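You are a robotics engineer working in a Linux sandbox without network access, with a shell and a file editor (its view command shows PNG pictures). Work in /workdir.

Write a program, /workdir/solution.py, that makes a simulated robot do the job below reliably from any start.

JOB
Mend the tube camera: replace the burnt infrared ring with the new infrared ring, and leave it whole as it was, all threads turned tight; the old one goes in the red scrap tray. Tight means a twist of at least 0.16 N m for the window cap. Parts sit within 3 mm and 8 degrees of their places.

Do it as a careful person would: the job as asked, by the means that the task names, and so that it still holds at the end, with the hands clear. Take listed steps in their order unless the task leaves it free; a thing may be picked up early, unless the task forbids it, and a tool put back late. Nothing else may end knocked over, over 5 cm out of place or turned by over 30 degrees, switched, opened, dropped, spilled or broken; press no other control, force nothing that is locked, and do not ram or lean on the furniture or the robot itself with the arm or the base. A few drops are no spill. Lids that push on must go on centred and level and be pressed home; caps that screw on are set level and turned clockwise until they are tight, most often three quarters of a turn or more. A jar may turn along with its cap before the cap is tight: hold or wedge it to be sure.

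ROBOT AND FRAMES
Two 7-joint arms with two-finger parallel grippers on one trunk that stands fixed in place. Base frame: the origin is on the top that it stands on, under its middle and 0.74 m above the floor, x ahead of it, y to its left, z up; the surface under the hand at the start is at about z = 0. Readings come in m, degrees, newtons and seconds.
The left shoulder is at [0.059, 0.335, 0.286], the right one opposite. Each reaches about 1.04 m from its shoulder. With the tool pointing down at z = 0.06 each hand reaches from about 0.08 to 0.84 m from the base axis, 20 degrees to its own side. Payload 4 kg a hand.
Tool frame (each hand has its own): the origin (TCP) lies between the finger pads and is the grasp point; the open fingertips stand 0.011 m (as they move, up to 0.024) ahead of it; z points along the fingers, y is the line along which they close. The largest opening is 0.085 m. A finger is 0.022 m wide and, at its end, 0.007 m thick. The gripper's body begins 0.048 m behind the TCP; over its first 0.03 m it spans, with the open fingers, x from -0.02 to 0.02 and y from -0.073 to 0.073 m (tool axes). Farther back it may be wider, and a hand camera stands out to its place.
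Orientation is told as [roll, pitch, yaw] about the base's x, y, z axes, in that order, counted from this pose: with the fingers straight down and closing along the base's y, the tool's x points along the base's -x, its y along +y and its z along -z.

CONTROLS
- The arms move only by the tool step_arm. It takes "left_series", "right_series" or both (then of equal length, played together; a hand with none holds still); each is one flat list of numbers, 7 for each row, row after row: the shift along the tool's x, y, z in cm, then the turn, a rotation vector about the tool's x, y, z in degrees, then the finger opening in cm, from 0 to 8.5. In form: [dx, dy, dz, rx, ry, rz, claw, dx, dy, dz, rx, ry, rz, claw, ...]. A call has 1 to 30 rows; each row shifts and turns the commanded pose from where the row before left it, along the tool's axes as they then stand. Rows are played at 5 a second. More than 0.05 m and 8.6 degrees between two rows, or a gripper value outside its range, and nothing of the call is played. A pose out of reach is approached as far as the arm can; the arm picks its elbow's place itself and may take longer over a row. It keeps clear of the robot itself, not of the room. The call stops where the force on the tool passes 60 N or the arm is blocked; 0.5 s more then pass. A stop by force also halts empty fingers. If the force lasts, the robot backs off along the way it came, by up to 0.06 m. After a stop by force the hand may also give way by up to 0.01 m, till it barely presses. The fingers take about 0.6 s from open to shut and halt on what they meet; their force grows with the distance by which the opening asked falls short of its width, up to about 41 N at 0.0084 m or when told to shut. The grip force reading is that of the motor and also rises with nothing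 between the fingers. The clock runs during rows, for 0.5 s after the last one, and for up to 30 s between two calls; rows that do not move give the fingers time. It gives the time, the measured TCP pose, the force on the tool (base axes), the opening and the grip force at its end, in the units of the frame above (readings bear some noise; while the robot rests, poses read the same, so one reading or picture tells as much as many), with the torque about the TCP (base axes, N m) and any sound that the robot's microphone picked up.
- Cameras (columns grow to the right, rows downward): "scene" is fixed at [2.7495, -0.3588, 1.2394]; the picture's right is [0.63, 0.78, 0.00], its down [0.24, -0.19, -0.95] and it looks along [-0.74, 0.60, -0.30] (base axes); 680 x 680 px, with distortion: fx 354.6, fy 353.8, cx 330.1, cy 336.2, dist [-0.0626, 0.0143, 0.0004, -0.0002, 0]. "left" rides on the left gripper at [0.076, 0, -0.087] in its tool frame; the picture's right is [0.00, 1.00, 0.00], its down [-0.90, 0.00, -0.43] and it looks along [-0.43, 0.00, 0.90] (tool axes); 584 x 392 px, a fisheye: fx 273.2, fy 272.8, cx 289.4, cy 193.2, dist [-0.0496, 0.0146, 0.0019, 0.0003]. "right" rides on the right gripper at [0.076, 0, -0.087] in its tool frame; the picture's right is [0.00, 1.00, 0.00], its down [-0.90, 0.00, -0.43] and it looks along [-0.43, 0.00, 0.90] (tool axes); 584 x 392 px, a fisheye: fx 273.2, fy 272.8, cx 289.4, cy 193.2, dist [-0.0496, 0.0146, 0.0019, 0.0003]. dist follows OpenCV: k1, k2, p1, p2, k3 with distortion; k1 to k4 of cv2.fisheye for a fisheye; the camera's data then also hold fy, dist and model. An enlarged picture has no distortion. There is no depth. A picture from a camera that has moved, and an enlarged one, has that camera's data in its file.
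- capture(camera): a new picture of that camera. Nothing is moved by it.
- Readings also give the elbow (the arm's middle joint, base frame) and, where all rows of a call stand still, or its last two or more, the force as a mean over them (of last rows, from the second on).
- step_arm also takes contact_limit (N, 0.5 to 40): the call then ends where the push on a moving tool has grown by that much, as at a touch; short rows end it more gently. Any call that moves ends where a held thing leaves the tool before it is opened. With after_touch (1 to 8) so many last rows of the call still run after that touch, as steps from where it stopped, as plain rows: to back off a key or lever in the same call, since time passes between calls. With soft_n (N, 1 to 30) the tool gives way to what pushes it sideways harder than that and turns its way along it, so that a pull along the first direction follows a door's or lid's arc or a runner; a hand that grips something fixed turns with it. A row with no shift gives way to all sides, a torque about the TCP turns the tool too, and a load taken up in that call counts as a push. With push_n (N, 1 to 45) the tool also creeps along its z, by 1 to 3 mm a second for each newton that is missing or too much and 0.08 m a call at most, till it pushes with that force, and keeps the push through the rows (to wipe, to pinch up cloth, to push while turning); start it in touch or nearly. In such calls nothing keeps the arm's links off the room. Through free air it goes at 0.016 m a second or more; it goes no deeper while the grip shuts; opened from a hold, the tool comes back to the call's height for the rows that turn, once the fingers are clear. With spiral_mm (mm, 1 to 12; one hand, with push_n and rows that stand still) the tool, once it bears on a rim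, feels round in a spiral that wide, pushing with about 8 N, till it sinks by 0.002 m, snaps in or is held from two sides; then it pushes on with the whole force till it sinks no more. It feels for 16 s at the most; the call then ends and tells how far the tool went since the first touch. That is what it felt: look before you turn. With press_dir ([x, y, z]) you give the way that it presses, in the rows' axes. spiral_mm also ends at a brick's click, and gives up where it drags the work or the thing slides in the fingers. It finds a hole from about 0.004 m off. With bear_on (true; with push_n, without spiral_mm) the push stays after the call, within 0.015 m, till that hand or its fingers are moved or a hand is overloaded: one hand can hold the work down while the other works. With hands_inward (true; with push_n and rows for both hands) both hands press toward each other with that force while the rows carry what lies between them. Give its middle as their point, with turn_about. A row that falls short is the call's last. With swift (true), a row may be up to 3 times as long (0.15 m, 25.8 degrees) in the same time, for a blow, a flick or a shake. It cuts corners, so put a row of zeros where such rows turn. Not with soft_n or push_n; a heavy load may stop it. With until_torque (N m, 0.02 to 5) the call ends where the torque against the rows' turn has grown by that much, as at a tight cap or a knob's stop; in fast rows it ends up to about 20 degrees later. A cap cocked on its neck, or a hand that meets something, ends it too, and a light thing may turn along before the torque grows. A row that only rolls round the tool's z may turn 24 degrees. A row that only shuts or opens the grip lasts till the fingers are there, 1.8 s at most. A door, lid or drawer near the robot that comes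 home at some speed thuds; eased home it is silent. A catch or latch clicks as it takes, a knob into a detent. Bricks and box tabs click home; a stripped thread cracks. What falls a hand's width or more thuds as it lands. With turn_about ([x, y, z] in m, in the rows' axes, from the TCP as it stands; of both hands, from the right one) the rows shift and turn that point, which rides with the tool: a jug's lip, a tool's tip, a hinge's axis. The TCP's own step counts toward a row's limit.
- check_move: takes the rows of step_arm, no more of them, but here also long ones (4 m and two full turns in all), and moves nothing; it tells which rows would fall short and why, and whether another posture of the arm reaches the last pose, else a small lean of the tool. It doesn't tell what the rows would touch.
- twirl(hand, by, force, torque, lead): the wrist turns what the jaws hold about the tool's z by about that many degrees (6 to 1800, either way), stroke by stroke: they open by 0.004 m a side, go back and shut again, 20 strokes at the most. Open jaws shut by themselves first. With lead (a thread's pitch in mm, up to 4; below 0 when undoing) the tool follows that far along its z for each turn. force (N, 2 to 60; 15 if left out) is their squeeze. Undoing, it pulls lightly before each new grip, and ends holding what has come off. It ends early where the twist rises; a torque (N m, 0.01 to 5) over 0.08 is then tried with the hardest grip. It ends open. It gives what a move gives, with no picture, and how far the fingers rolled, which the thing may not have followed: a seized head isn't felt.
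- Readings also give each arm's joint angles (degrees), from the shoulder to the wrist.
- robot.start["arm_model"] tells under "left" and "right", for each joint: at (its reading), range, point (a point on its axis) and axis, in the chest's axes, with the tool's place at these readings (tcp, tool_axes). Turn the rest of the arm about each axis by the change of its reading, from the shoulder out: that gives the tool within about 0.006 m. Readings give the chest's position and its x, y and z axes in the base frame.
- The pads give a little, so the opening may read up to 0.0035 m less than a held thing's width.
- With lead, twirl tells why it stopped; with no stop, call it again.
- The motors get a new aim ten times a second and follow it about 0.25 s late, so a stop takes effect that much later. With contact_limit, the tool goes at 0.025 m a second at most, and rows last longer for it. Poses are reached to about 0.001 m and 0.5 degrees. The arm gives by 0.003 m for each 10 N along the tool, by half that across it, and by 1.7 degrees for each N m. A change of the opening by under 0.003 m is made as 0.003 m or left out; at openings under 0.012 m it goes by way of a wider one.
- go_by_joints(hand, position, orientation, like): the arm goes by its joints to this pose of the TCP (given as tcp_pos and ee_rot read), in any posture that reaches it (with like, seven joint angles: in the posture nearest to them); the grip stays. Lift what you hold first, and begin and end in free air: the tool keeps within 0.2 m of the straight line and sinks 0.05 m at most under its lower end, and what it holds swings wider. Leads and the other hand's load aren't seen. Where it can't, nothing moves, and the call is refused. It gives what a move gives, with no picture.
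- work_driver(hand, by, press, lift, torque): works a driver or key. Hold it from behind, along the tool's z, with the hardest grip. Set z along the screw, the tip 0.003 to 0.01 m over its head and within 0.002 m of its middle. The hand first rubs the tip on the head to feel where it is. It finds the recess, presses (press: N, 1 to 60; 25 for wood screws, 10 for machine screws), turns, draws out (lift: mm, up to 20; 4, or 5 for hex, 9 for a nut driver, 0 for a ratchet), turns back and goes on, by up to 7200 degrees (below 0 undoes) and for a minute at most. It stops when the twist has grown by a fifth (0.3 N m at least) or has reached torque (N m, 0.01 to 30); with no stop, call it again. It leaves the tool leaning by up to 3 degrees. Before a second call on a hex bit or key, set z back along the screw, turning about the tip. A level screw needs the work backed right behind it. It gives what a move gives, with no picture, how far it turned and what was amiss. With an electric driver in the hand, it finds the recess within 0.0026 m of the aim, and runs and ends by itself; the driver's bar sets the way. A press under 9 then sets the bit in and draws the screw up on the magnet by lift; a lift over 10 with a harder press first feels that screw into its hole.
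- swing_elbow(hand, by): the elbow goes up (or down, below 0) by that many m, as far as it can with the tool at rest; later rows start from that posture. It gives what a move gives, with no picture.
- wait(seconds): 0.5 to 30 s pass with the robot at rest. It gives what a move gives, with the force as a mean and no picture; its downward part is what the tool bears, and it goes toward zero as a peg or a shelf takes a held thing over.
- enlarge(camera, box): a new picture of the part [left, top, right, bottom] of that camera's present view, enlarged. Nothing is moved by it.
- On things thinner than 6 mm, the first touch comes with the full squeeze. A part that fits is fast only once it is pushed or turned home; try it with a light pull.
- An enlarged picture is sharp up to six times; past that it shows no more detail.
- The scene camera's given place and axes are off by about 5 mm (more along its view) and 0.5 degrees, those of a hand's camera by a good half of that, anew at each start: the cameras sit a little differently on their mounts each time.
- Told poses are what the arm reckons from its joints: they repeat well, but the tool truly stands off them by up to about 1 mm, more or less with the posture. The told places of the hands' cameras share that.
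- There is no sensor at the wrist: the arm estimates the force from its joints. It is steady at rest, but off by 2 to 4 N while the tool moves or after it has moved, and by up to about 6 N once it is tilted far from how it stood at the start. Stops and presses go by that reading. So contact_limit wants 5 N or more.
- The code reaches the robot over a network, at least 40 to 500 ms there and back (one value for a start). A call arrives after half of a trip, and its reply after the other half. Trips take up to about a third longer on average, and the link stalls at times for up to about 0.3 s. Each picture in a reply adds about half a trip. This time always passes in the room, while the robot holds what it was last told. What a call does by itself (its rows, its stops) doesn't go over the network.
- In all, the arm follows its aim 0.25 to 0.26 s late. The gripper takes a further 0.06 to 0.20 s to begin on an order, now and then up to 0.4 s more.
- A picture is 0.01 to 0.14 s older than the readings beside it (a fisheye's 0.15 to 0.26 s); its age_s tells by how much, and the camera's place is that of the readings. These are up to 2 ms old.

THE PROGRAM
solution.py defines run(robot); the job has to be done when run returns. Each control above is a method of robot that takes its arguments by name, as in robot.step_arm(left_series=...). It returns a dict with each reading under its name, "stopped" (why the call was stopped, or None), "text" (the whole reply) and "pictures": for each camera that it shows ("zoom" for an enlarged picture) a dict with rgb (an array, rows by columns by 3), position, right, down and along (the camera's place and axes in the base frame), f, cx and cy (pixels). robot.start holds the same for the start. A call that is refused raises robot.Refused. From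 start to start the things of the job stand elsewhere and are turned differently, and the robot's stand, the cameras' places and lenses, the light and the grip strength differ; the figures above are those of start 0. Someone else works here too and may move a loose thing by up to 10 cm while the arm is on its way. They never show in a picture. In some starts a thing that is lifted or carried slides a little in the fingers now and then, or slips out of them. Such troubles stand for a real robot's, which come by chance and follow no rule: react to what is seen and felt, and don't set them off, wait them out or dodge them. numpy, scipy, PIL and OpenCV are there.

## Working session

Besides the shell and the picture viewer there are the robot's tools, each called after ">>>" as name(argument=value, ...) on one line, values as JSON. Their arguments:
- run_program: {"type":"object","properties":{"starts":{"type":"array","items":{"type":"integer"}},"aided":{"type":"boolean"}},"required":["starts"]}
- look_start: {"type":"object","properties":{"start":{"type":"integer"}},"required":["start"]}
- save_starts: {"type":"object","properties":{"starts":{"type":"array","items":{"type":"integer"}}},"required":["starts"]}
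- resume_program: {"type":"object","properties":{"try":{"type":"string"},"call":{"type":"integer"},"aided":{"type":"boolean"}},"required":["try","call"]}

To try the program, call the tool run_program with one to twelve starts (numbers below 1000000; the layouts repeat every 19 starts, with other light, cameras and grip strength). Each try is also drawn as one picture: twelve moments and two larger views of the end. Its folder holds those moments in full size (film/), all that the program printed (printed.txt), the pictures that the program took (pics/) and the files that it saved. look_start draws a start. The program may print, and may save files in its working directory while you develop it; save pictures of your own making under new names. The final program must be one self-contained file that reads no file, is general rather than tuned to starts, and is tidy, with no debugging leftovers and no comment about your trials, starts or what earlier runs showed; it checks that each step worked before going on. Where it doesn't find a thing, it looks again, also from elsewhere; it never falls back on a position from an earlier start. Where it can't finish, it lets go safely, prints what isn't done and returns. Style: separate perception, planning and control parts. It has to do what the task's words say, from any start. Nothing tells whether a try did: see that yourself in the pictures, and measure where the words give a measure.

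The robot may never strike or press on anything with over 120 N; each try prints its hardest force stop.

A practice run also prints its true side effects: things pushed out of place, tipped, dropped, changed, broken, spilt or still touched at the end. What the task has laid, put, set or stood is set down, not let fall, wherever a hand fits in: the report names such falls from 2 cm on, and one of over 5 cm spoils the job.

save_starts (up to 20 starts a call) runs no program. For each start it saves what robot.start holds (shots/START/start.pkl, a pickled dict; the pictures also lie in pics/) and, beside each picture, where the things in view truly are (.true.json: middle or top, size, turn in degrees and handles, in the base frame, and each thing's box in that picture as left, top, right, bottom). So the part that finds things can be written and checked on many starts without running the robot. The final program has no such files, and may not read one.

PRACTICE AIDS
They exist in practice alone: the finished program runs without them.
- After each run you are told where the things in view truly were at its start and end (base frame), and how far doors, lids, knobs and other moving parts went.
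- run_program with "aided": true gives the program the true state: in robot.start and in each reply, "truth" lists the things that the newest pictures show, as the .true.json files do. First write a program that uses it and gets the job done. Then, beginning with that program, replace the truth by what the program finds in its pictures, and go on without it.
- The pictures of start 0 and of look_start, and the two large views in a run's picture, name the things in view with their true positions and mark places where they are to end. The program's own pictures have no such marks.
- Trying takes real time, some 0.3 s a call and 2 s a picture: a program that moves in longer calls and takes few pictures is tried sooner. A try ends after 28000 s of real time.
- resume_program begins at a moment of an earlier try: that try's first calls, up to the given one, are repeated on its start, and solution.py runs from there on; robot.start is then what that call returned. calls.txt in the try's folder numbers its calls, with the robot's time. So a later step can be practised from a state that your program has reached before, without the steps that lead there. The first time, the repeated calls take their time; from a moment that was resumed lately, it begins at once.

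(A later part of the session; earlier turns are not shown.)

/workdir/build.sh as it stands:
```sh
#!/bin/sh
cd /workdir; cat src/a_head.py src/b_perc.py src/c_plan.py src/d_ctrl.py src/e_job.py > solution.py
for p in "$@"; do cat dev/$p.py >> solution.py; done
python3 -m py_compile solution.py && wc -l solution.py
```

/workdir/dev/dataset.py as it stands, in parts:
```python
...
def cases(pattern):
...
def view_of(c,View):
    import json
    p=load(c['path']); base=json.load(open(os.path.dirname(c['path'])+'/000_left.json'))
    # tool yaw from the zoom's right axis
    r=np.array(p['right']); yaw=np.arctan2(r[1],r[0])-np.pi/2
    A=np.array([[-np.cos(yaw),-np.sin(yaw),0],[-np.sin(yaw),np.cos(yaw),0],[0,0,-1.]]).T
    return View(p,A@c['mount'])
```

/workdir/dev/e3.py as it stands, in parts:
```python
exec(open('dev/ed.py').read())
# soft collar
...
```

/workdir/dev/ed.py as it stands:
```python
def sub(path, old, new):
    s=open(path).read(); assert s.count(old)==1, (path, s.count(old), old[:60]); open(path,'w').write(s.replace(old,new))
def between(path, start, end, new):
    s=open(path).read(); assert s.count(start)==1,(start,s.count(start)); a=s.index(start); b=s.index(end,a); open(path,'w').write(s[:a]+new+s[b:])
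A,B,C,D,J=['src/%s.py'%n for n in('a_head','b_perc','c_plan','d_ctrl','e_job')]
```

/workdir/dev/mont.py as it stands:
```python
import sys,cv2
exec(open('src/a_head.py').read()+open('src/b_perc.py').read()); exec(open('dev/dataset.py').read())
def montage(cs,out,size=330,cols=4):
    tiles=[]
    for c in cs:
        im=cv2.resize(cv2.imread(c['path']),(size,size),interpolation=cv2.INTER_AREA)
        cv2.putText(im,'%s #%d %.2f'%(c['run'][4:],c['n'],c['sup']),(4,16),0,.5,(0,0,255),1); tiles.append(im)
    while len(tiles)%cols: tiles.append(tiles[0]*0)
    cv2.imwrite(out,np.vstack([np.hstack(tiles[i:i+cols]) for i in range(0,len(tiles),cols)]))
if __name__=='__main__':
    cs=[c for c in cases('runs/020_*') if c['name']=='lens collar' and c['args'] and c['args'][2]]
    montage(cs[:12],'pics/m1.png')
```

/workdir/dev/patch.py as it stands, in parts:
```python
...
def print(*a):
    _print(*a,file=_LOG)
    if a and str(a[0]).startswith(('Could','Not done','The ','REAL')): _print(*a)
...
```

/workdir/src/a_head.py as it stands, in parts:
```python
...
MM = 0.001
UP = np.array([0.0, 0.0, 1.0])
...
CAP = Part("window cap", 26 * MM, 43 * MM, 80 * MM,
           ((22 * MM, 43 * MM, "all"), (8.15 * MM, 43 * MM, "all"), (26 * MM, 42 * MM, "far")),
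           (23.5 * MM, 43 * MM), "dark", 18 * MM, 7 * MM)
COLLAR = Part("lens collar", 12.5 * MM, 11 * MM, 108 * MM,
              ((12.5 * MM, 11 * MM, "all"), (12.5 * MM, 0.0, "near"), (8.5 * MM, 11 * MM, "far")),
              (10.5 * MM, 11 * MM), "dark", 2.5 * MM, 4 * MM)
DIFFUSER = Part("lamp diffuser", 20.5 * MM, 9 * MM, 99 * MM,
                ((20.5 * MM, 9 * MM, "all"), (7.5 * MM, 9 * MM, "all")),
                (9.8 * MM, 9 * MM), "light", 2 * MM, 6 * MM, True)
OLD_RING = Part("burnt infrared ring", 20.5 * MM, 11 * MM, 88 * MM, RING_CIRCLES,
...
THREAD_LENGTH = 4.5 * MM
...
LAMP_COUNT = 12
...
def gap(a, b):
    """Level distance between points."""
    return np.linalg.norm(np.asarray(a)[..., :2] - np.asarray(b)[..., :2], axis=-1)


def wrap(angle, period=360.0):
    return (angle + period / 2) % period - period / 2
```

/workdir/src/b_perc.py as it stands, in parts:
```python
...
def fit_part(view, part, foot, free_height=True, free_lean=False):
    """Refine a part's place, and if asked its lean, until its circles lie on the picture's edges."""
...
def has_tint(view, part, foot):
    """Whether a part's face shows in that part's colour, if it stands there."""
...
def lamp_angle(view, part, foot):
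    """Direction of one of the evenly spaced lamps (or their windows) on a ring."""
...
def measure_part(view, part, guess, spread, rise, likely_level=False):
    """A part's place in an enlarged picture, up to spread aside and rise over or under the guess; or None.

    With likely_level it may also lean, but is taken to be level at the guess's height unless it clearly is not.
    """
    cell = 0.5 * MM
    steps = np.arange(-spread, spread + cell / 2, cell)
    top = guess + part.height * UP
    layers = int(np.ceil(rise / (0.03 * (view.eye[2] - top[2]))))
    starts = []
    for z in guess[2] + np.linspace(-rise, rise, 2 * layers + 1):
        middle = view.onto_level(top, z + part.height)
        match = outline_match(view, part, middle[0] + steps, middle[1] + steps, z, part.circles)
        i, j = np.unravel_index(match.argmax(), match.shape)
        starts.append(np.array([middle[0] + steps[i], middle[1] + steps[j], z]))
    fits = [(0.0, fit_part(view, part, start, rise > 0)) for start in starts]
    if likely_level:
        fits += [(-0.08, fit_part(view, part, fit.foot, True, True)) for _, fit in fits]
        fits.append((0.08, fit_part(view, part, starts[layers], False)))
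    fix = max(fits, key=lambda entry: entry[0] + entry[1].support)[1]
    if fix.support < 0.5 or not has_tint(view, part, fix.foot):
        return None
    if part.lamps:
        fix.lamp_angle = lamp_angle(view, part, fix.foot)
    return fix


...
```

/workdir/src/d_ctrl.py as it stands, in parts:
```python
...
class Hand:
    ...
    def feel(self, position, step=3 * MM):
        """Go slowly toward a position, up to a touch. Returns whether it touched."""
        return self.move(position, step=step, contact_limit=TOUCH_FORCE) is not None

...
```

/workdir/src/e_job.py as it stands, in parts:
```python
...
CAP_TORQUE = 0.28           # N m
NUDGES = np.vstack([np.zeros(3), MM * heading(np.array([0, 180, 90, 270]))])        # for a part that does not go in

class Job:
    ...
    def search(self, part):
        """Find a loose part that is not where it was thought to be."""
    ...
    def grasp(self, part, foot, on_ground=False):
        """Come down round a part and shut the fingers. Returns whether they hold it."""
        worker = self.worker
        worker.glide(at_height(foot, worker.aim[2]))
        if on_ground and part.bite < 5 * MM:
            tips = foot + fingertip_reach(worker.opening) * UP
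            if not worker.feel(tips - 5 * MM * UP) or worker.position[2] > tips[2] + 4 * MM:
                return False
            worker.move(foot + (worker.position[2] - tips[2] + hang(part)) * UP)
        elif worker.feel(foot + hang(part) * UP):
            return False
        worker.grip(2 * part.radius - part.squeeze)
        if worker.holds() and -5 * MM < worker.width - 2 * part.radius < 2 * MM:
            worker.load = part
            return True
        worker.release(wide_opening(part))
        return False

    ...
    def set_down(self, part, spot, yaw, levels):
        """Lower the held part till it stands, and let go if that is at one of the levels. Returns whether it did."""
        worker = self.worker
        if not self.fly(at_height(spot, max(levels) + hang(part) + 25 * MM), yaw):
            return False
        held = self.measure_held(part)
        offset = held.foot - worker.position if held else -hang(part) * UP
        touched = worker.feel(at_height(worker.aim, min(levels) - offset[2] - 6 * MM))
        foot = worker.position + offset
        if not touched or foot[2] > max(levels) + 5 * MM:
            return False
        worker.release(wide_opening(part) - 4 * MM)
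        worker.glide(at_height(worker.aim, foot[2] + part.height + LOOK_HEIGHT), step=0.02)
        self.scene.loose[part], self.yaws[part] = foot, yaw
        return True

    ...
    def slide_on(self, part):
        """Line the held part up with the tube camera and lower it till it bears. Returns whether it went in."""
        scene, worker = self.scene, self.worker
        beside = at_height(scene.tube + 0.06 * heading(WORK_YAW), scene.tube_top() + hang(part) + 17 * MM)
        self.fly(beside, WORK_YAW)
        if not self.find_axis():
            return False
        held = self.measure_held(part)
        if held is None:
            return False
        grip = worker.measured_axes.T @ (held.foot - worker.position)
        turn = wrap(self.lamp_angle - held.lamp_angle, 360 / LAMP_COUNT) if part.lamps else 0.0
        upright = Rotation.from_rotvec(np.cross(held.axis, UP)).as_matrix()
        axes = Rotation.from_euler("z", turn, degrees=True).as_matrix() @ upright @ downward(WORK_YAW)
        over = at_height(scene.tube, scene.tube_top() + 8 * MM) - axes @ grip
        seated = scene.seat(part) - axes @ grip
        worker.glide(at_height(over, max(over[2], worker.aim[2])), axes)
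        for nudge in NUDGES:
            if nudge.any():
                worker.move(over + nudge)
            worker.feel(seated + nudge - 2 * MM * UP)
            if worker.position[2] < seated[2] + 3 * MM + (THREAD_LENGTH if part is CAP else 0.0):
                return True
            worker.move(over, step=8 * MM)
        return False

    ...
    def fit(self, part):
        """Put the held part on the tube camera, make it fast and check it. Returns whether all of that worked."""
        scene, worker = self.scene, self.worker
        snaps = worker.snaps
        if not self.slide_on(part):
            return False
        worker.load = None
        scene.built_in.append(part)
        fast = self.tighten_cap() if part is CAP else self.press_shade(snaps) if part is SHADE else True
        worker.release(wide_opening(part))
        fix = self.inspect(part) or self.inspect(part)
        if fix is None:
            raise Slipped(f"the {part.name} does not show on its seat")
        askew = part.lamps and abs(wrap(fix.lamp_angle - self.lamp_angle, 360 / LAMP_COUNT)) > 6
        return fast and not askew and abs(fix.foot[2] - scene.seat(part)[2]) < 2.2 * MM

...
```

>>> run_program(starts=[57,36,33,38,55,6], aided=true)

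```text
start 57: the program ran to its end; ended at 8 s after 2 calls; force stops 0; side effects: none; picture: runs/022_start57/film.png
truly, at the start (base frame, m): tube camera middle [0.441, 0.063, 0.067], turned 104.0 degrees; new infrared ring middle [0.613, 0.021, 0.015], turned 139.0 degrees; window cap middle [0.441, 0.063, 0.111], turned 104.0 degrees; sun shade middle [0.441, 0.063, 0.111], turned 104.0 degrees; red scrap tray top [0.654, 0.136, 0.013], turned 82.0 degrees; grey job board middle [0.516, -0.016, 0.005], turned 89.0 degrees; tube camera leaflet middle [0.21, -0.014, 0.133], turned 95.0 degrees; red scrap tray middle [0.655, 0.136, 0.02], turned 82.0 degrees
truly, at the end (base frame, m): tube camera middle [0.441, 0.063, 0.067], turned 104.0 degrees; new infrared ring middle [0.613, 0.021, 0.015], turned 139.0 degrees; window cap middle [0.441, 0.063, 0.111], turned 104.0 degrees; sun shade middle [0.441, 0.063, 0.111], turned 104.0 degrees; red scrap tray top [0.654, 0.136, 0.013], turned 82.0 degrees; grey job board middle [0.516, -0.016, 0.005], turned 89.0 degrees; tube camera leaflet middle [0.21, -0.014, 0.133], turned 95.0 degrees; red scrap tray middle [0.655, 0.136, 0.02], turned 82.0 degrees; orange t-shirt middle [0.189, -0.519, 0.046], its own corners (two of the hem, then the upper outer ends) [[0.145, -0.618, 0.002], [0.164, -0.585, 0.001], [0.229, -0.616, 0.03], [0.214, -0.616, 0.004]], the middle of its top edge [0.21, -0.46, 0.078], 12% lying open
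right [  8.  22. -32.  82.  11.  79. 140.] -> [-14.  12. -11.  98.   2.  70.  92.] [ 0.4396 -0.3601  0.2803] [ -0.1   0.2 -90.2] 3.2s None
left [121. -26.  77.  93.  26.  92. 136.] -> [ 26.  28. -14.  73.   7.  81. 141.] [0.4704 0.0504 0.2993] [0.2 0.2 0. ] 5.0s None

start 36: the program ran to its end; ended at 14 s after 2 calls; force stops 0; side effects: none; picture: runs/022_start36/film.png
truly, at the start (base frame, m): tube camera middle [0.455, -0.157, 0.067], turned 49.0 degrees; new infrared ring middle [0.639, 0.078, 0.015], turned 158.0 degrees; window cap middle [0.455, -0.157, 0.111], turned 49.0 degrees; sun shade middle [0.455, -0.157, 0.111], turned 49.0 degrees; red scrap tray top [0.497, 0.031, 0.013], turned 93.0 degrees; red scrap tray middle [0.497, 0.031, 0.02], turned 93.0 degrees; grey job board middle [0.53, -0.129, 0.005], turned 88.0 degrees; tube camera leaflet middle [0.233, -0.033, 0.133], turned 100.0 degrees
truly, at the end (base frame, m): tube camera middle [0.455, -0.157, 0.067], turned 49.0 degrees; new infrared ring middle [0.639, 0.078, 0.015], turned 158.0 degrees; window cap middle [0.455, -0.157, 0.111], turned 49.0 degrees; sun shade middle [0.455, -0.157, 0.111], turned 49.0 degrees; red scrap tray top [0.497, 0.031, 0.013], turned 93.0 degrees; red scrap tray middle [0.497, 0.031, 0.02], turned 93.0 degrees; tube camera leaflet middle [0.233, -0.033, 0.133], turned 100.0 degrees; grey job board middle [0.53, -0.129, 0.005], turned 88.0 degrees; orange t-shirt middle [0.189, -0.619, 0.046], its own corners (two of the hem, then the upper outer ends) [[0.145, -0.718, 0.002], [0.164, -0.685, 0.001], [0.229, -0.716, 0.03], [0.214, -0.716, 0.004]], the middle of its top edge [0.21, -0.56, 0.078], 12% lying open
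right [  23.   30.   57.   78.  -25.   85. -147.] -> [-13.  12.  -9.  98.   2.  70.  92.] [ 0.4397 -0.3604  0.2798] [ -0.1   0.2 -90.2] 12.8s None
left [ 24.  39. -18.  52.  11.  90. 142.] -> [ 25.  27. -15.  73.   7.  80. 140.] [0.4702 0.0504 0.2998] [ 0.  -0.1 -0.3] 1.6s None

start 33: the program ran to its end; ended at 8 s after 2 calls; force stops 0; side effects: none; picture: runs/022_start33/film.png
truly, at the start (base frame, m): tube camera middle [0.605, -0.136, 0.067], turned 107.0 degrees; new infrared ring middle [0.623, -0.034, 0.015], turned -166.0 degrees; window cap middle [0.605, -0.136, 0.111], turned 107.0 degrees; sun shade middle [0.605, -0.136, 0.111], turned 107.0 degrees; red scrap tray top [0.509, -0.011, 0.013], turned 109.0 degrees; red scrap tray middle [0.509, -0.011, 0.02], turned 109.0 degrees; tube camera leaflet middle [0.215, -0.028, 0.133], turned 94.0 degrees; grey job board middle [0.532, -0.13, 0.005], turned 92.0 degrees
truly, at the end (base frame, m): tube camera middle [0.605, -0.136, 0.067], turned 107.0 degrees; new infrared ring middle [0.623, -0.034, 0.015], turned -166.0 degrees; window cap middle [0.605, -0.136, 0.111], turned 107.0 degrees; sun shade middle [0.605, -0.136, 0.111], turned 107.0 degrees; red scrap tray top [0.509, -0.011, 0.013], turned 109.0 degrees; red scrap tray middle [0.509, -0.011, 0.02], turned 109.0 degrees; tube camera leaflet middle [0.215, -0.028, 0.133], turned 94.0 degrees; grey job board middle [0.532, -0.13, 0.005], turned 92.0 degrees; orange t-shirt middle [0.189, -0.619, 0.046], its own corners (two of the hem, then the upper outer ends) [[0.145, -0.718, 0.002], [0.165, -0.685, 0.001], [0.229, -0.715, 0.03], [0.214, -0.716, 0.004]], the middle of its top edge [0.211, -0.56, 0.078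], 12% lying open
right [118. -26.  73.  92.  25.  96. 136.] -> [-12.  12. -10.  98.   2.  70.  92.] [ 0.4401 -0.3594  0.2797] [ -0.2   0.  -89.8] 6.6s None
left [  6.  20. -29.  88.  10.  75. 144.] -> [ 25.  28. -15.  73.   7.  81. 140.] [0.4703 0.0496 0.2992] [0.1 0.1 0. ] 1.7s None

start 38: the program ran to its end; ended at 19 s after 2 calls; force stops 0; side effects: none; picture: runs/022_start38/film.png
truly, at the start (base frame, m): tube camera middle [0.441, 0.063, 0.067], turned 104.0 degrees; new infrared ring middle [0.613, 0.021, 0.015], turned 139.0 degrees; window cap middle [0.441, 0.063, 0.111], turned 104.0 degrees; sun shade middle [0.441, 0.063, 0.111], turned 104.0 degrees; red scrap tray top [0.654, 0.136, 0.013], turned 82.0 degrees; tube camera leaflet middle [0.21, -0.014, 0.133], turned 95.0 degrees; red scrap tray middle [0.655, 0.136, 0.02], turned 82.0 degrees; grey job board middle [0.516, -0.016, 0.005], turned 89.0 degrees
truly, at the end (base frame, m): tube camera middle [0.441, 0.063, 0.067], turned 104.0 degrees; new infrared ring middle [0.613, 0.021, 0.015], turned 139.0 degrees; window cap middle [0.441, 0.063, 0.111], turned 104.0 degrees; sun shade middle [0.441, 0.063, 0.111], turned 104.0 degrees; red scrap tray top [0.654, 0.136, 0.013], turned 82.0 degrees; grey job board middle [0.516, -0.016, 0.005], turned 89.0 degrees; tube camera leaflet middle [0.21, -0.014, 0.133], turned 95.0 degrees; red scrap tray middle [0.655, 0.136, 0.02], turned 82.0 degrees; orange t-shirt middle [0.189, -0.519, 0.046], its own corners (two of the hem, then the upper outer ends) [[0.145, -0.618, 0.002], [0.164, -0.585, 0.001], [0.229, -0.616, 0.03], [0.214, -0.616, 0.004]], the middle of its top edge [0.21, -0.46, 0.078], 12%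 lying open
right [ 42.  14.   1.  76.  -0.  90. 139.] -> [-14.  12. -11.  98.   2.  70.  92.] [ 0.4399 -0.3603  0.2798] [  0.    0.1 -90.1] 3.3s None
left [  30.   26.   53.   84.  -21.   80. -157.] -> [ 24.  28. -16.  73.   8.  81. 140.] [0.4703 0.0506 0.3002] [-0.1  0.1  0.1] 15.8s None

start 55: the program ran to its end; ended at 9 s after 2 calls; force stops 0; side effects: none; picture: runs/022_start55/film.png
truly, at the start (base frame, m): tube camera middle [0.455, -0.157, 0.067], turned 49.0 degrees; new infrared ring middle [0.639, 0.078, 0.015], turned 158.0 degrees; window cap middle [0.455, -0.157, 0.111], turned 49.0 degrees; sun shade middle [0.455, -0.157, 0.111], turned 49.0 degrees; red scrap tray top [0.497, 0.031, 0.013], turned 93.0 degrees; red scrap tray middle [0.497, 0.031, 0.02], turned 93.0 degrees; tube camera leaflet middle [0.233, -0.033, 0.133], turned 100.0 degrees; grey job board middle [0.53, -0.129, 0.005], turned 88.0 degrees; orange t-shirt middle [0.189, -0.619, 0.046], its own corners (two of the hem, then the upper outer ends) [[0.145, -0.718, 0.002], [0.164, -0.685, 0.001], [0.229, -0.716, 0.03], [0.214, -0.716, 0.004]], the middle of its top edge [0.21, -0.56, 0.078], 12% lying open
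truly, at the end (base frame, m): tube camera middle [0.455, -0.157, 0.067], turned 49.0 degrees; new infrared ring middle [0.639, 0.078, 0.015], turned 158.0 degrees; window cap middle [0.455, -0.157, 0.111], turned 49.0 degrees; sun shade middle [0.455, -0.157, 0.111], turned 49.0 degrees; red scrap tray top [0.497, 0.031, 0.013], turned 93.0 degrees; red scrap tray middle [0.497, 0.031, 0.02], turned 93.0 degrees; tube camera leaflet middle [0.233, -0.033, 0.133], turned 100.0 degrees; grey job board middle [0.53, -0.129, 0.005], turned 88.0 degrees; orange t-shirt middle [0.189, -0.619, 0.046], its own corners (two of the hem, then the upper outer ends) [[0.145, -0.718, 0.002], [0.164, -0.685, 0.001], [0.229, -0.716, 0.03], [0.214, -0.716, 0.004]], the middle of its top edge [0.21, -0.56, 0.078], 12% lying open
right [115. -41.  77. 102.  40.  90. 137.] -> [-13.  12. -10.  98.   2.  70.  92.] [ 0.4398 -0.3602  0.28  ] [ -0.1  -0.1 -89.9] 6.6s None
left [ 32.  26.  -7.  59.   3.  95. 142.] -> [ 26.  27. -14.  73.   7.  80. 140.] [0.47   0.0506 0.2999] [0. 0. 0.] 1.9s None

start 6: the program ran to its end; ended at 19 s after 2 calls; force stops 0; side effects: none; picture: runs/022_start6/film.png
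truly, at the start (base frame, m): tube camera middle [0.463, 0.05, 0.067], turned 107.0 degrees; new infrared ring middle [0.563, 0.079, 0.015], turned 145.0 degrees; window cap middle [0.463, 0.05, 0.111], turned 107.0 degrees; sun shade middle [0.463, 0.05, 0.111], turned 107.0 degrees; red scrap tray top [0.583, 0.195, 0.013], turned -106.0 degrees; red scrap tray middle [0.583, 0.195, 0.02], turned -106.0 degrees; tube camera leaflet middle [0.211, 0.021, 0.133], turned 79.0 degrees; grey job board middle [0.507, -0.026, 0.005], turned 89.0 degrees
truly, at the end (base frame, m): tube camera middle [0.463, 0.05, 0.067], turned 107.0 degrees; new infrared ring middle [0.563, 0.079, 0.015], turned 145.0 degrees; window cap middle [0.463, 0.05, 0.111], turned 107.0 degrees; sun shade middle [0.463, 0.05, 0.111], turned 107.0 degrees; red scrap tray top [0.583, 0.195, 0.013], turned -106.0 degrees; grey job board middle [0.507, -0.026, 0.005], turned 89.0 degrees; tube camera leaflet middle [0.211, 0.021, 0.133], turned 79.0 degrees; red scrap tray middle [0.583, 0.195, 0.02], turned -106.0 degrees; orange t-shirt middle [0.189, -0.519, 0.046], its own corners (two of the hem, then the upper outer ends) [[0.145, -0.618, 0.002], [0.164, -0.585, 0.001], [0.229, -0.616, 0.03], [0.214, -0.616, 0.004]], the middle of its top edge [0.21, -0.46, 0.078], 12% lying open
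right [ 39.  12.  -1.  79.   0.  89. 140.] -> [-14.  12. -11.  98.   2.  70.  92.] [ 0.4403 -0.3603  0.2801] [  0.    0.1 -90. ] 3.3s None
left [  21.   23.   38.   87.  -14.   76. -161.] -> [ 25.  28. -16.  73.   7.  81. 140.] [0.47   0.0501 0.2997] [0.2 0.1 0. ] 16.0s None
```

```bash
cd /workdir && python3 - <<'EOF'
exec(open('dev/ed.py').read())
sub(B,'''    fix = max(fits, key=lambda entry: entry[0] + entry[1].support)[1]
''','''    fix = max(fits, key=lambda entry: entry[0] + entry[1].support)[1]
''')
sub(B,'''        fits.append((0.08, fit_part(view, part, starts[layers], False)))
''','''        fits = [entry for entry in fits if gap(entry[1].foot, guess) < spread + 3 * MM]
        fits.append((0.08, fit_part(view, part, starts[layers], False)))
''')
EOF
./build.sh patch; cat > dev/stats.py <<'EOF'
import sys,collections
exec(open('src/a_head.py').read()); exec(open('dev/dataset.py').read())
pat=sys.argv[1]
err=collections.defaultdict(list)
for c in cases(pat):
    if c['true'] is None: continue
    held=c['args'] and c['args'][2] and c['args'][0]<0.01
    d=(c['true']-c['guess'])*1000
    if held and (abs(d[2])>2.5 or np.hypot(*d[:2])>2.5 or c['tilt']>2): print('SLID',c['run'],c['n'],c['name'],d.round(1),'tilt',c['tilt'],'err',None if c['found'] is None else ((c['found']-c['true'])*1000).round(1),c['sup'])
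    if c['found'] is None and np.hypot(*d[:2])<15 and c['name']!='lens collar': print('NONE',c['run'],c['n'],c['name'],d.round(1),c['tilt'])
    if c['found'] is not None and c['mount'].any(): err[c['name'],bool(held)].append([*((c['found']-c['true'])*1000),c['sup']])
for k,v in sorted(err.items()):
    v=np.array(v); print(k,len(v),'mean',v[:,:3].mean(0).round(1),'sd',v[:,:3].std(0).round(1),'max',np.abs(v[:,:3]).max(0).round(1),'minsup',v[:,3].min())
for d in sorted(glob.glob(pat)):
    L=open(d+'/log.txt').read().split('\n'); out=[]; cur=''
    for i,l in enumerate(L):
        if l.startswith('> slide_on'): cur=l[11:].split()[-1]; n=0
        if cur and 'contact_limit' in l: n+=1
        if l.startswith('< slide_on'):
            if n>1 or 'True' not in l: out.append('%s:%d:%s'%(cur,n,l[11:18]))
            cur=''
        if l.startswith(('> search','> settle','> find_slipped','< grasp False','< set_down False','< grip_body False','< pull_shade False','< fit False','> carry_tube')): out.append(l[2:].split('[')[0].strip())
        if 'twir' in l: out.append('tw'+re.search(r"rolled: (\S+)\.",l).group(1)+('!'+l.split('STOP')[1][1:12] if 'STOP' in l else ''))
        if 'push_n' in l: out.append('push'+re.search(r"push_n': (\d+)",l).group(1)+('*' if 'snap' in l else ''))
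    print(d[9:],' | '.join(out))
EOF
python3 dev/stats.py 'runs/020_*'
```

```text
1359 solution.py
SLID 020_start21 83 window cap [-0.8 -0.4 -6. ] tilt 1.0 err [-0.2  1.2  0.9] 0.91
SLID 020_start27 83 window cap [-0.4  0.9 -5.1] tilt 1.0 err [ 0.6 -0.2  0.9] 0.77
SLID 020_start30 246 lens collar [-0.4  0.9  2.8] tilt 5.0 err [ 0.2 -0.6  1.5] 0.83
SLID 020_start31 100 window cap [ 0.1 -0.7 -2.7] tilt 1.0 err [-0.5  1.2  1. ] 0.89
SLID 020_start32 86 window cap [ 1.4 -0.2 -3.6] tilt 1.0 err [-0.7  0.6  0.7] 0.85
SLID 020_start33 270 lens collar [ 0.7 -0.6  1.3] tilt 4.0 err [-0.9  0.6  1.4] 0.84
('burnt infrared ring', False) 20 mean [0.  0.1 0.9] sd [0.5 0.4 0.5] max [1.  0.9 2.2] minsup 0.79
('burnt infrared ring', True) 10 mean [-0.  -0.   1.1] sd [0.6 0.4 0.7] max [1.2 0.7 2.1] minsup 0.83
('lamp diffuser', False) 34 mean [0.1 0.  0.4] sd [0.5 0.5 0.4] max [1.4 0.9 1.6] minsup 0.85
('lamp diffuser', True) 21 mean [0.1 0.2 0.2] sd [0.5 0.5 0.6] max [1.1 1.3 1.2] minsup 0.79
('lens', False) 47 mean [0.1 0.1 0.3] sd [0.5 0.4 0.2] max [1.  0.8 0.7] minsup 1.0
('lens collar', False) 30 mean [-0.6  0.1 -4.2] sd [ 3.2  0.7 24.4] max [ 17.7   2.1 135.6] minsup 0.53
('lens collar', True) 22 mean [ 0.1  1.7 -1.4] sd [0.9 4.2 4.5] max [ 1.7 12.4 12.7] minsup 0.51
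('new infrared ring', False) 22 mean [0.  0.2 0.8] sd [0.3 0.4 0.3] max [0.8 0.9 1.4] minsup 0.79
('new infrared ring', True) 10 mean [0.  0.3 0.6] sd [0.3 0.4 0.6] max [0.6 1.  1.6] minsup 0.86
('sun shade', False) 34 mean [0.1 0.1 0.4] sd [0.4 0.4 0.4] max [0.7 0.9 1.2] minsup 0.96
('sun shade', True) 16 mean [-0.   0.   0.5] sd [0.4 0.4 0.6] max [0.7 0.7 1.5] minsup 0.84
('window cap', False) 28 mean [0.3 0.4 0.4] sd [0.4 0.3 0.3] max [1.  0.9 1.2] minsup 0.97
('window cap', True) 16 mean [0.  0.5 0.9] sd [0.4 0.5 0.4] max [0.7 1.4 1.4] minsup 0.75
start21 settle_tube | tw-790 | tw-361!the twist a | collar:2:True | tw870 | tw193!the twist a | push25*
start23 settle_tube | tw-770 | tw-360!it has come | find_slipped lens collar | search lens collar
start26 carry_tube | settle_tube
start27 settle_tube | tw-770 | tw-361!the twist a | collar:5:True | tw860 | tw322!the twist a | push25*
start28 settle_tube | tw-770 | tw-360!it has come | collar:0:False | fit False | collar:0:False | fit False | collar:0:False | fit False | collar:0:False | fit False | collar:0:False | fit False
start30 settle_tube | tw-780 | tw-360!it has come | grasp False | collar:0:False | fit False | collar:0:False | fit False | collar:5:False | fit False | tw860 | tw218!the twist a | push25 | push35*
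start31 carry_tube | settle_tube | tw-770 | tw-360!it has come | grasp False | find_slipped lens collar | search lens collar
start32 settle_tube | tw-780 | tw-360!it has come | collar:0:RAISED  | find_slipped lens collar | search lens collar | find_slipped lens collar | search lens collar
start33 carry_tube | settle_tube | tw-760 | tw-360!it has come | grasp False | fit False | collar:0:False | fit False | collar:5:False | fit False | tw860 | tw219!the twist a | push25* | carry_tube
start34 settle_tube | tw-780 | tw-360!it has come | collar:2:True | tw870 | tw193!the twist a | push25 | push35*
start35 settle_tube | tw-770 | tw-360!it has come | diffuser:0:RAISED  | find_slipped lamp diffuser | search lamp diffuser | collar:0:False | fit False | collar:2:True | tw860 | tw361!the twist a | push25 | push35 | push45*
start36 
```

```bash
cd /workdir && for s in 30 31 33; do grep -B4 "< grasp False" runs/020_start$s/log.txt | cut -c1-170; done; grep -B12 -m1 "< fit False" runs/020_start33/log.txt | cut -c1-190; grep -A14 "> press_shade" runs/020_start35/log.txt | cut -c1-150;  grep -A11 "> slide_on lens collar" runs/020_start34/log.txt | cut -c1-170
```

```text
  #197 MEAS lens collar guess [ 0.5845 -0.0121  0.0089] -> [ 0.5845 -0.0123  0.0092] lean [0. 0.] sup 0.96 lamp 0.0 true [ 0.584 -0.012  0.009] yaw 91.0 tilt 0 ERR [ 0.5 
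> grasp lens collar [ 0.5845 -0.0123  0.0092]
   #198 T1539 t414 l step n1  p[ 0.5845 -0.0123  0.0656] r[ 0.   0.  79.9] F[ 2.  -0.6  1.8] Tz0.14 w41.3 g0.1 j7 57  
   #199 T1553 t418 l step n13 {'contact_limit': 6.0} p[ 0.5856 -0.0125  0.0312] r[ 0.   0.  79.9] F[1.3 0.9 7.4] Tz0.07 w41.3 g0.1 j7 56  
< grasp False
  #165 MEAS new infrared ring guess [0.6514 0.0616 0.0011] -> [0.648  0.0584 0.01  ] lean [0. 0.] sup 0.95 lamp -1.0 true [0.648 0.058 0.009] yaw -61.0 tilt 0 ERR [0.  0.
> grasp new infrared ring [0.648  0.0584 0.01  ]
   #166 T1294 t365 l step n1  p[0.6483 0.0579 0.0581] r[-0.1  0.  90.2] F[ 0.5 -2.2  1.1] Tz0.16 w57.7 g0.1 j7 56  
   #167 T1302 t368 l step n12 {'contact_limit': 6.0} p[0.6493 0.0576 0.0281] r[ 0.   0.  90.2] F[ 0.5 -1.5  5.4] Tz0.26 w58.1 g1.3 j7 56  
< grasp False
  #162 MEAS new infrared ring guess [ 0.6219 -0.0335  0.012 ] -> [ 0.6216 -0.0337  0.01  ] lean [0. 0.] sup 1.00 lamp 14.3 true [ 0.622 -0.034  0.009] yaw -166.0 tilt 0 E
> grasp new infrared ring [ 0.6216 -0.0337  0.01  ]
   #163 T1271 t362 l step n1  p[ 0.6218 -0.0339  0.0682] r[ 0.1  0.1 30. ] F[ 0.3 -0.2  0.6] Tz0.32 w56.8 g0.0 j7 105  
   #164 T1282 t366 l step n15 {'contact_limit': 6.0} p[ 0.6216 -0.0349  0.0282] r[ 0.1  0.  30.1] F[-0.6 -1.2  4.6] Tz0.39 w57.3 g0.8 j7 104  
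< grasp False
> slide_on lamp diffuser
   #197 T1446 t420 l step n4  p[0.4654 0.1969 0.1669] r[-0.1  0.1 90. ] F[-0.4 -1.4 -2.9] Tz0.27 w39.7 g21.3 j7 60  
   #198 T1458 t422 l step n7  p[ 0.4655 -0.0722  0.1663] r[ 0.  -0.1 90. ] F[ 0.8 -1.8 -1.9] Tz0.43 w39.7 g21.1 j7 34  
  #200 MEAS lens guess [ 0.4647 -0.1327  0.1254] -> [ 0.4652 -0.1329  0.1254] lean [0. 0.] sup 1.00 lamp 0.0 true [ 0.466 -0.133  0.125] yaw 102.0 tilt 0 ERR [-0.8  0.1  0.4] ARGS 0.008 0 Fa
  #202 MEAS lamp diffuser guess [ 0.4655 -0.0721  0.1418] -> [ 0.4652 -0.0712  0.1418] lean [0. 0.] sup 0.83 lamp 14.0 true [ 0.466 -0.072  0.141] yaw 104.0 tilt 0 ERR [-0.8  0.8  0.8] ARGS 
   #203 T1475 t427 l step n2  p[ 0.4649 -0.1331  0.1654] r[ 0.1 -0.1 90. ] F[ 0.7 -0.7 -1. ] Tz0.27 w39.7 g22.3 j7 32  
   #204 T1487 t430 l step n12 {'contact_limit': 6.0} p[ 0.4659 -0.1334  0.1319] r[ 0.  -0.1 90. ] F[-1.  -0.9  3.7] Tz0.43 w39.7 g21.5 j7 31  
< slide_on True
   #205 T1494 t431 l step n3  p[ 0.4655 -0.1324  0.1301] r[ 0.  -0.1 90. ] F[-0.1 -0.5  0.1] Tz0.38 w57.3 g0.0 j7 31  
   #206 T1498 t432 l step n1  p[ 0.4651 -0.1326  0.156 ] r[ 0.  0. 90.] F[ 0.4 -1.2 -2. ] Tz0.26 w56.8 g0.1 j7 32  
   #207 T1501 t433 l step n1  p[ 0.465  -0.1326  0.1694] r[ 0.  -0.1 90. ] F[-0.1 -1.2 -0.8] Tz0.27 w56.8 g0.0 j7 32  
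  #209 MEAS lamp diffuser guess [ 0.4652 -0.1329  0.1114] -> [ 0.4659 -0.1327  0.1085] lean [0. 0.] sup 0.89 lamp -1.5 true [ 0.466 -0.133  0.108] yaw 104.0 tilt 0 ERR [-0.1  0.3  0.5] ARGS 
< fit False
> press_shade 0
   #282 T2273 t648 l step n20 {'push_n': 25} p[ 0.4833 -0.0697  0.1387] r[-0.1  0.2 90. ] F[-4.9  5.6 24.1] Tz0.23 w58.8 g41.0 j7 37  
   #283 T2282 t649 l step n4  p[ 0.4831 -0.0694  0.1389] r[-0.1  0.4 89.9] F[-1.   2.1  7.2] Tz0.24 w58.8 g40.9 j7 37  
   #284 T2288 t650 l step n2  p[ 0.4825 -0.0685  0.1392] r[-0.1  0.4 89.9] F[0.4 0.1 1.1] Tz0.24 w58.8 g41.0 j7 37  
   #285 T2315 t655 l step n20 {'push_n': 35} p[ 0.4834 -0.0712  0.1259] r[-0.3  0.4 90.1] F[-5.9  4.1 34.2] Tz0.11 w58.0 g40.7 j7 37  
   #286 T2327 t657 l step n6  p[ 0.4827 -0.0709  0.1264] r[-0.2  0.3 89.9] F[-0.9 -1.1 10.1] Tz0.09 w58.0 g40.2 j7 37  
   #287 T2333 t658 l step n2  p[ 0.4824 -0.0705  0.1266] r[-0.1  0.3 89.9] F[-0.2 -2.2  2.6] Tz0.06 w58.0 g39.6 j7 37  
   #288 T2359 t662 l step n20 {'push_n': 45} p[ 0.4829 -0.0721  0.1154] r[-0.4  0.3 89.7] F[-10.6   5.2  45.1] Tz0.19 w58.0 g40.8 j7 36  ['heard: snap
   #289 T2373 t665 l step n8  p[ 0.4827 -0.0719  0.1156] r[-0.3  0.4 89.9] F[-1.2 -6.   6.9] Tz0.04 w58.0 g40.8 j7 36  
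   #290 T2380 t666 l step n2  p[ 0.4824 -0.0718  0.1157] r[-0.3  0.5 90. ] F[-1.  -6.4  2.7] Tz-0.02 w58.0 g40.6 j7 36  
< press_shade True
   #291 T2394 t668 l step n3  p[ 0.4823 -0.0718  0.1157] r[-0.2  0.3 90. ] F[-0.6  0.1 -0.9] Tz0.12 w75.2 g0.0 j7 36  
   #292 T2400 t669 l step n2  p[ 0.4828 -0.0685  0.1676] r[ 0.1  0.1 90. ] F[-0.4  1.5 -1.5] Tz-0.01 w75.2 g0.1 j7 38  
   #293 T2405 t670 l step n1  p[ 0.4824 -0.0681  0.1879] r[ 0.1  0.  90. ] F[-0.4 -0.3 -0.4] Tz0.14 w75.2 g0.1 j7 38  
  #295 MEAS sun shade guess [ 0.4823 -0.0685  0.0824] -> [ 0.4823 -0.0698  0.0792] lean [0. 0.] sup 0.98 lamp 0.0 true [ 0.483 -0.07   0.079] yaw 146.
> slide_on lens collar
   #201 T1473 t433 l step n3  p[0.4105 0.0371 0.168 ] r[ 0.1  0.  70.2] F[-1.9 -1.2  0.4] Tz0.11 w22.0 g4.7 j7 57  
   #202 T1483 t435 l step n3  p[0.4571 0.0023 0.1689] r[ 0.1  0.1 89.8] F[-3.8 -1.   1.1] Tz0.10 w22.0 g4.6 j7 41  
  #204 MEAS lens guess [ 0.4576 -0.0576  0.1257] -> [ 0.4567 -0.0587  0.1257] lean [0. 0.] sup 1.00 lamp 0.0 true [ 0.457 -0.058  0.125] yaw 98.0 tilt 0 ERR [-0.3 -0.7  0
  #206 MEAS lens collar guess [0.4571 0.0023 0.1428] -> [0.4577 0.0028 0.1428] lean [0. 0.] sup 0.52 lamp 0.0 true [0.457 0.003 0.142] yaw 101.0 tilt 0 ERR [ 0.7 -0.2  0.
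   #207 T1503 t440 l step n2  p[ 0.4557 -0.0591  0.1683] r[ 0.1 -0.1 89.7] F[-4.  -0.8  0.2] Tz0.28 w22.0 g4.2 j7 37  
   #208 T1516 t442 l step n9 {'contact_limit': 6.0} p[ 0.4565 -0.0594  0.1471] r[ 0.1  0.1 89.7] F[-1.8 -2.1  2.2] Tz0.04 w23.9 g12.5 j7 36 STOP stopped in row 9 
   #209 T1521 t444 l step n2  p[ 0.456  -0.0587  0.1601] r[ 0.1  0.1 89.7] F[-3.6 -0.4 -0.4] Tz0.27 w23.9 g16.4 j7 37  
   #210 T1526 t445 l step n1  p[ 0.4576 -0.0595  0.1605] r[ 0.1  0.1 89.8] F[-4.1 -0.6  0. ] Tz0.33 w23.9 g17.4 j7 37  
   #211 T1537 t447 l step n7 {'contact_limit': 6.0} p[ 0.457  -0.0592  0.1418] r[ 0.1  0.1 89.7] F[-4.2 -0.1  2.6] Tz0.17 w23.9 g16.1 j7 36 STOP stopped in row 7 
< slide_on True
   #212 T1544 t449 l step n3  p[ 0.4571 -0.0592  0.1417] r[ 0.1  0.1 89.7] F[-4.  -0.3  2.2] Tz0.18 w40.9 g0.0 j7 36  
```

```bash
cd /workdir && python3 - <<'EOF'
import re,glob,numpy as np,collections
E=collections.defaultdict(list)
for f in sorted(glob.glob('runs/020_*/log.txt')):
    for l in open(f):
        m=re.search(r'#(\d+) MEAS (lamp diffuser|\w+ infrared ring) guess .* lamp (\S+) true \[\s*\S+\s+\S+\s+(\S+?)\s*\] yaw (\S+).*(True|False)$',l)
        if m:
            e=(float(m[3])-float(m[5])+15)%30-15; E[m[2],m[6],float(m[4])>0.05].append(round(e))
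            if abs(e)>4: print(f,m[1],m[2],e)
for k,v in E.items(): print(k,min(v),max(v),len(v))
EOF
python3 - <<'EOF'
import os; os.chdir('/workdir')
exec(open('dev/mont.py').read().split("if __name__")[0])
cs=[c for c in cases('runs/020_start3[35]') if c['name']=='lamp diffuser' and c['found'] is not None and c['true'][2]>0.05]
montage(cs[:8],'pics/m1.png',280)
EOF
```

```text
runs/020_start21/log.txt 106 lamp diffuser 8.600000000000001
runs/020_start27/log.txt 194 lamp diffuser 4.099999999999994
runs/020_start33/log.txt 209 lamp diffuser 14.5
runs/020_start33/log.txt 212 lamp diffuser 10.099999999999994
('new infrared ring', 'False', False) -1 0 23
('lamp diffuser', 'False', True) -1 14 22
('lamp diffuser', 'True', False) -1 0 10
('burnt infrared ring', 'False', True) -2 2 10
('burnt infrared ring', 'True', False) -1 2 20
('new infrared ring', 'True', True) 0 1 10
('new infrared ring', 'False', True) -1 1 10
('lamp diffuser', 'False', False) 0 0 12
('lamp diffuser', 'True', True) 0 1 11
```

View /workdir/pics/m1.png

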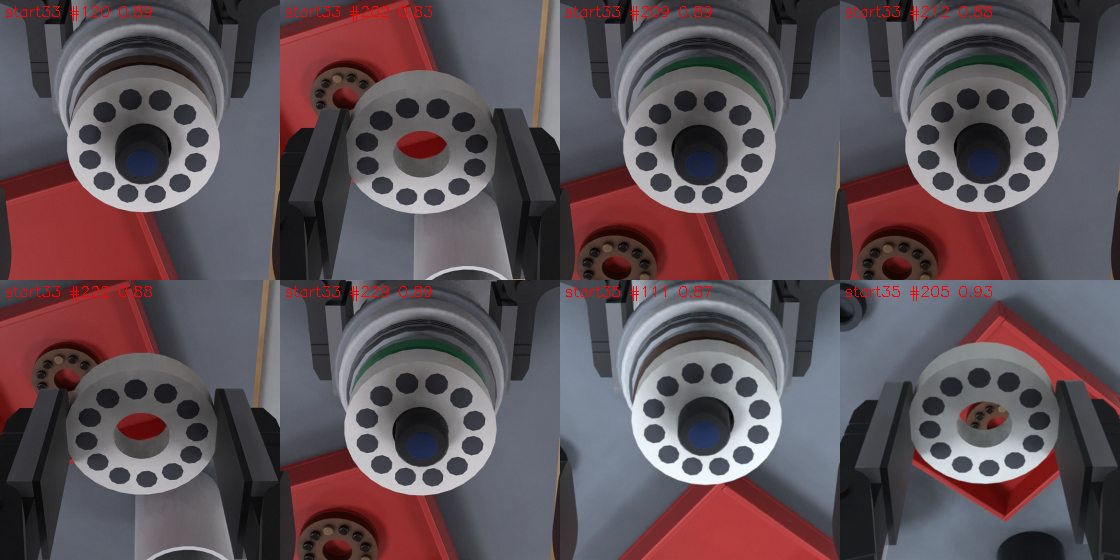

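```bash
cd /workdir && cat > dev/e4.py <<'EOF'
exec(open('dev/ed.py').read())
sub(A,'(9.8 * MM, 9 * MM), "light"','(19.3 * MM, 9 * MM), "light"')
sub(J,'''        askew = part.lamps and abs(wrap(fix.lamp_angle - self.lamp_angle, 360 / LAMP_COUNT)) > 6
        return fast and not askew and abs''','''        return fast and abs''')
sub(J,'worker.feel(tips - 5 * MM * UP)','worker.feel(tips - 10 * MM * UP)')
sub(J,'min(levels) - offset[2] - 6 * MM','min(levels) - offset[2] - 10 * MM')
sub(J,'seated[2] + 3 * MM + (THREAD_LENGTH if part is CAP else 0.0):','seated[2] + STARTED.get(part, 3 * MM):')
sub(J,'''NUDGES = ''','''STARTED = {CAP: THREAD_LENGTH + 3 * MM, COLLAR: 5.8 * MM}      # so far over their seats these parts have gone in
NUDGES = ''')
EOF
python3 dev/e4.py && ./build.sh patch && cat > dev/t8.py <<'EOF'
exec(open('src/a_head.py').read()+open('src/b_perc.py').read()); exec(open('dev/dataset.py').read())
out=[]
for c in cases('runs/020_*'):
    if c['name']!='lamp diffuser' or c['found'] is None: continue
    l=[l for l in open('runs/'+c['run']+'/log.txt') if l.startswith('  #%d MEAS'%c['n'])][0]
    v=view_of(c,View); out.append((round(wrap(lamp_angle(v,DIFFUSER,c['found'])-float(re.search(r'yaw (\S+)',l)[1]),30)),has_tint(v,DIFFUSER,c['found'])))
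print(min(out),max(out),all(o[1] for o in out),len(out))
EOF
python3 dev/t8.py
```

```text
1359 solution.py
(-1, np.True_) (1, np.True_) True 55
```

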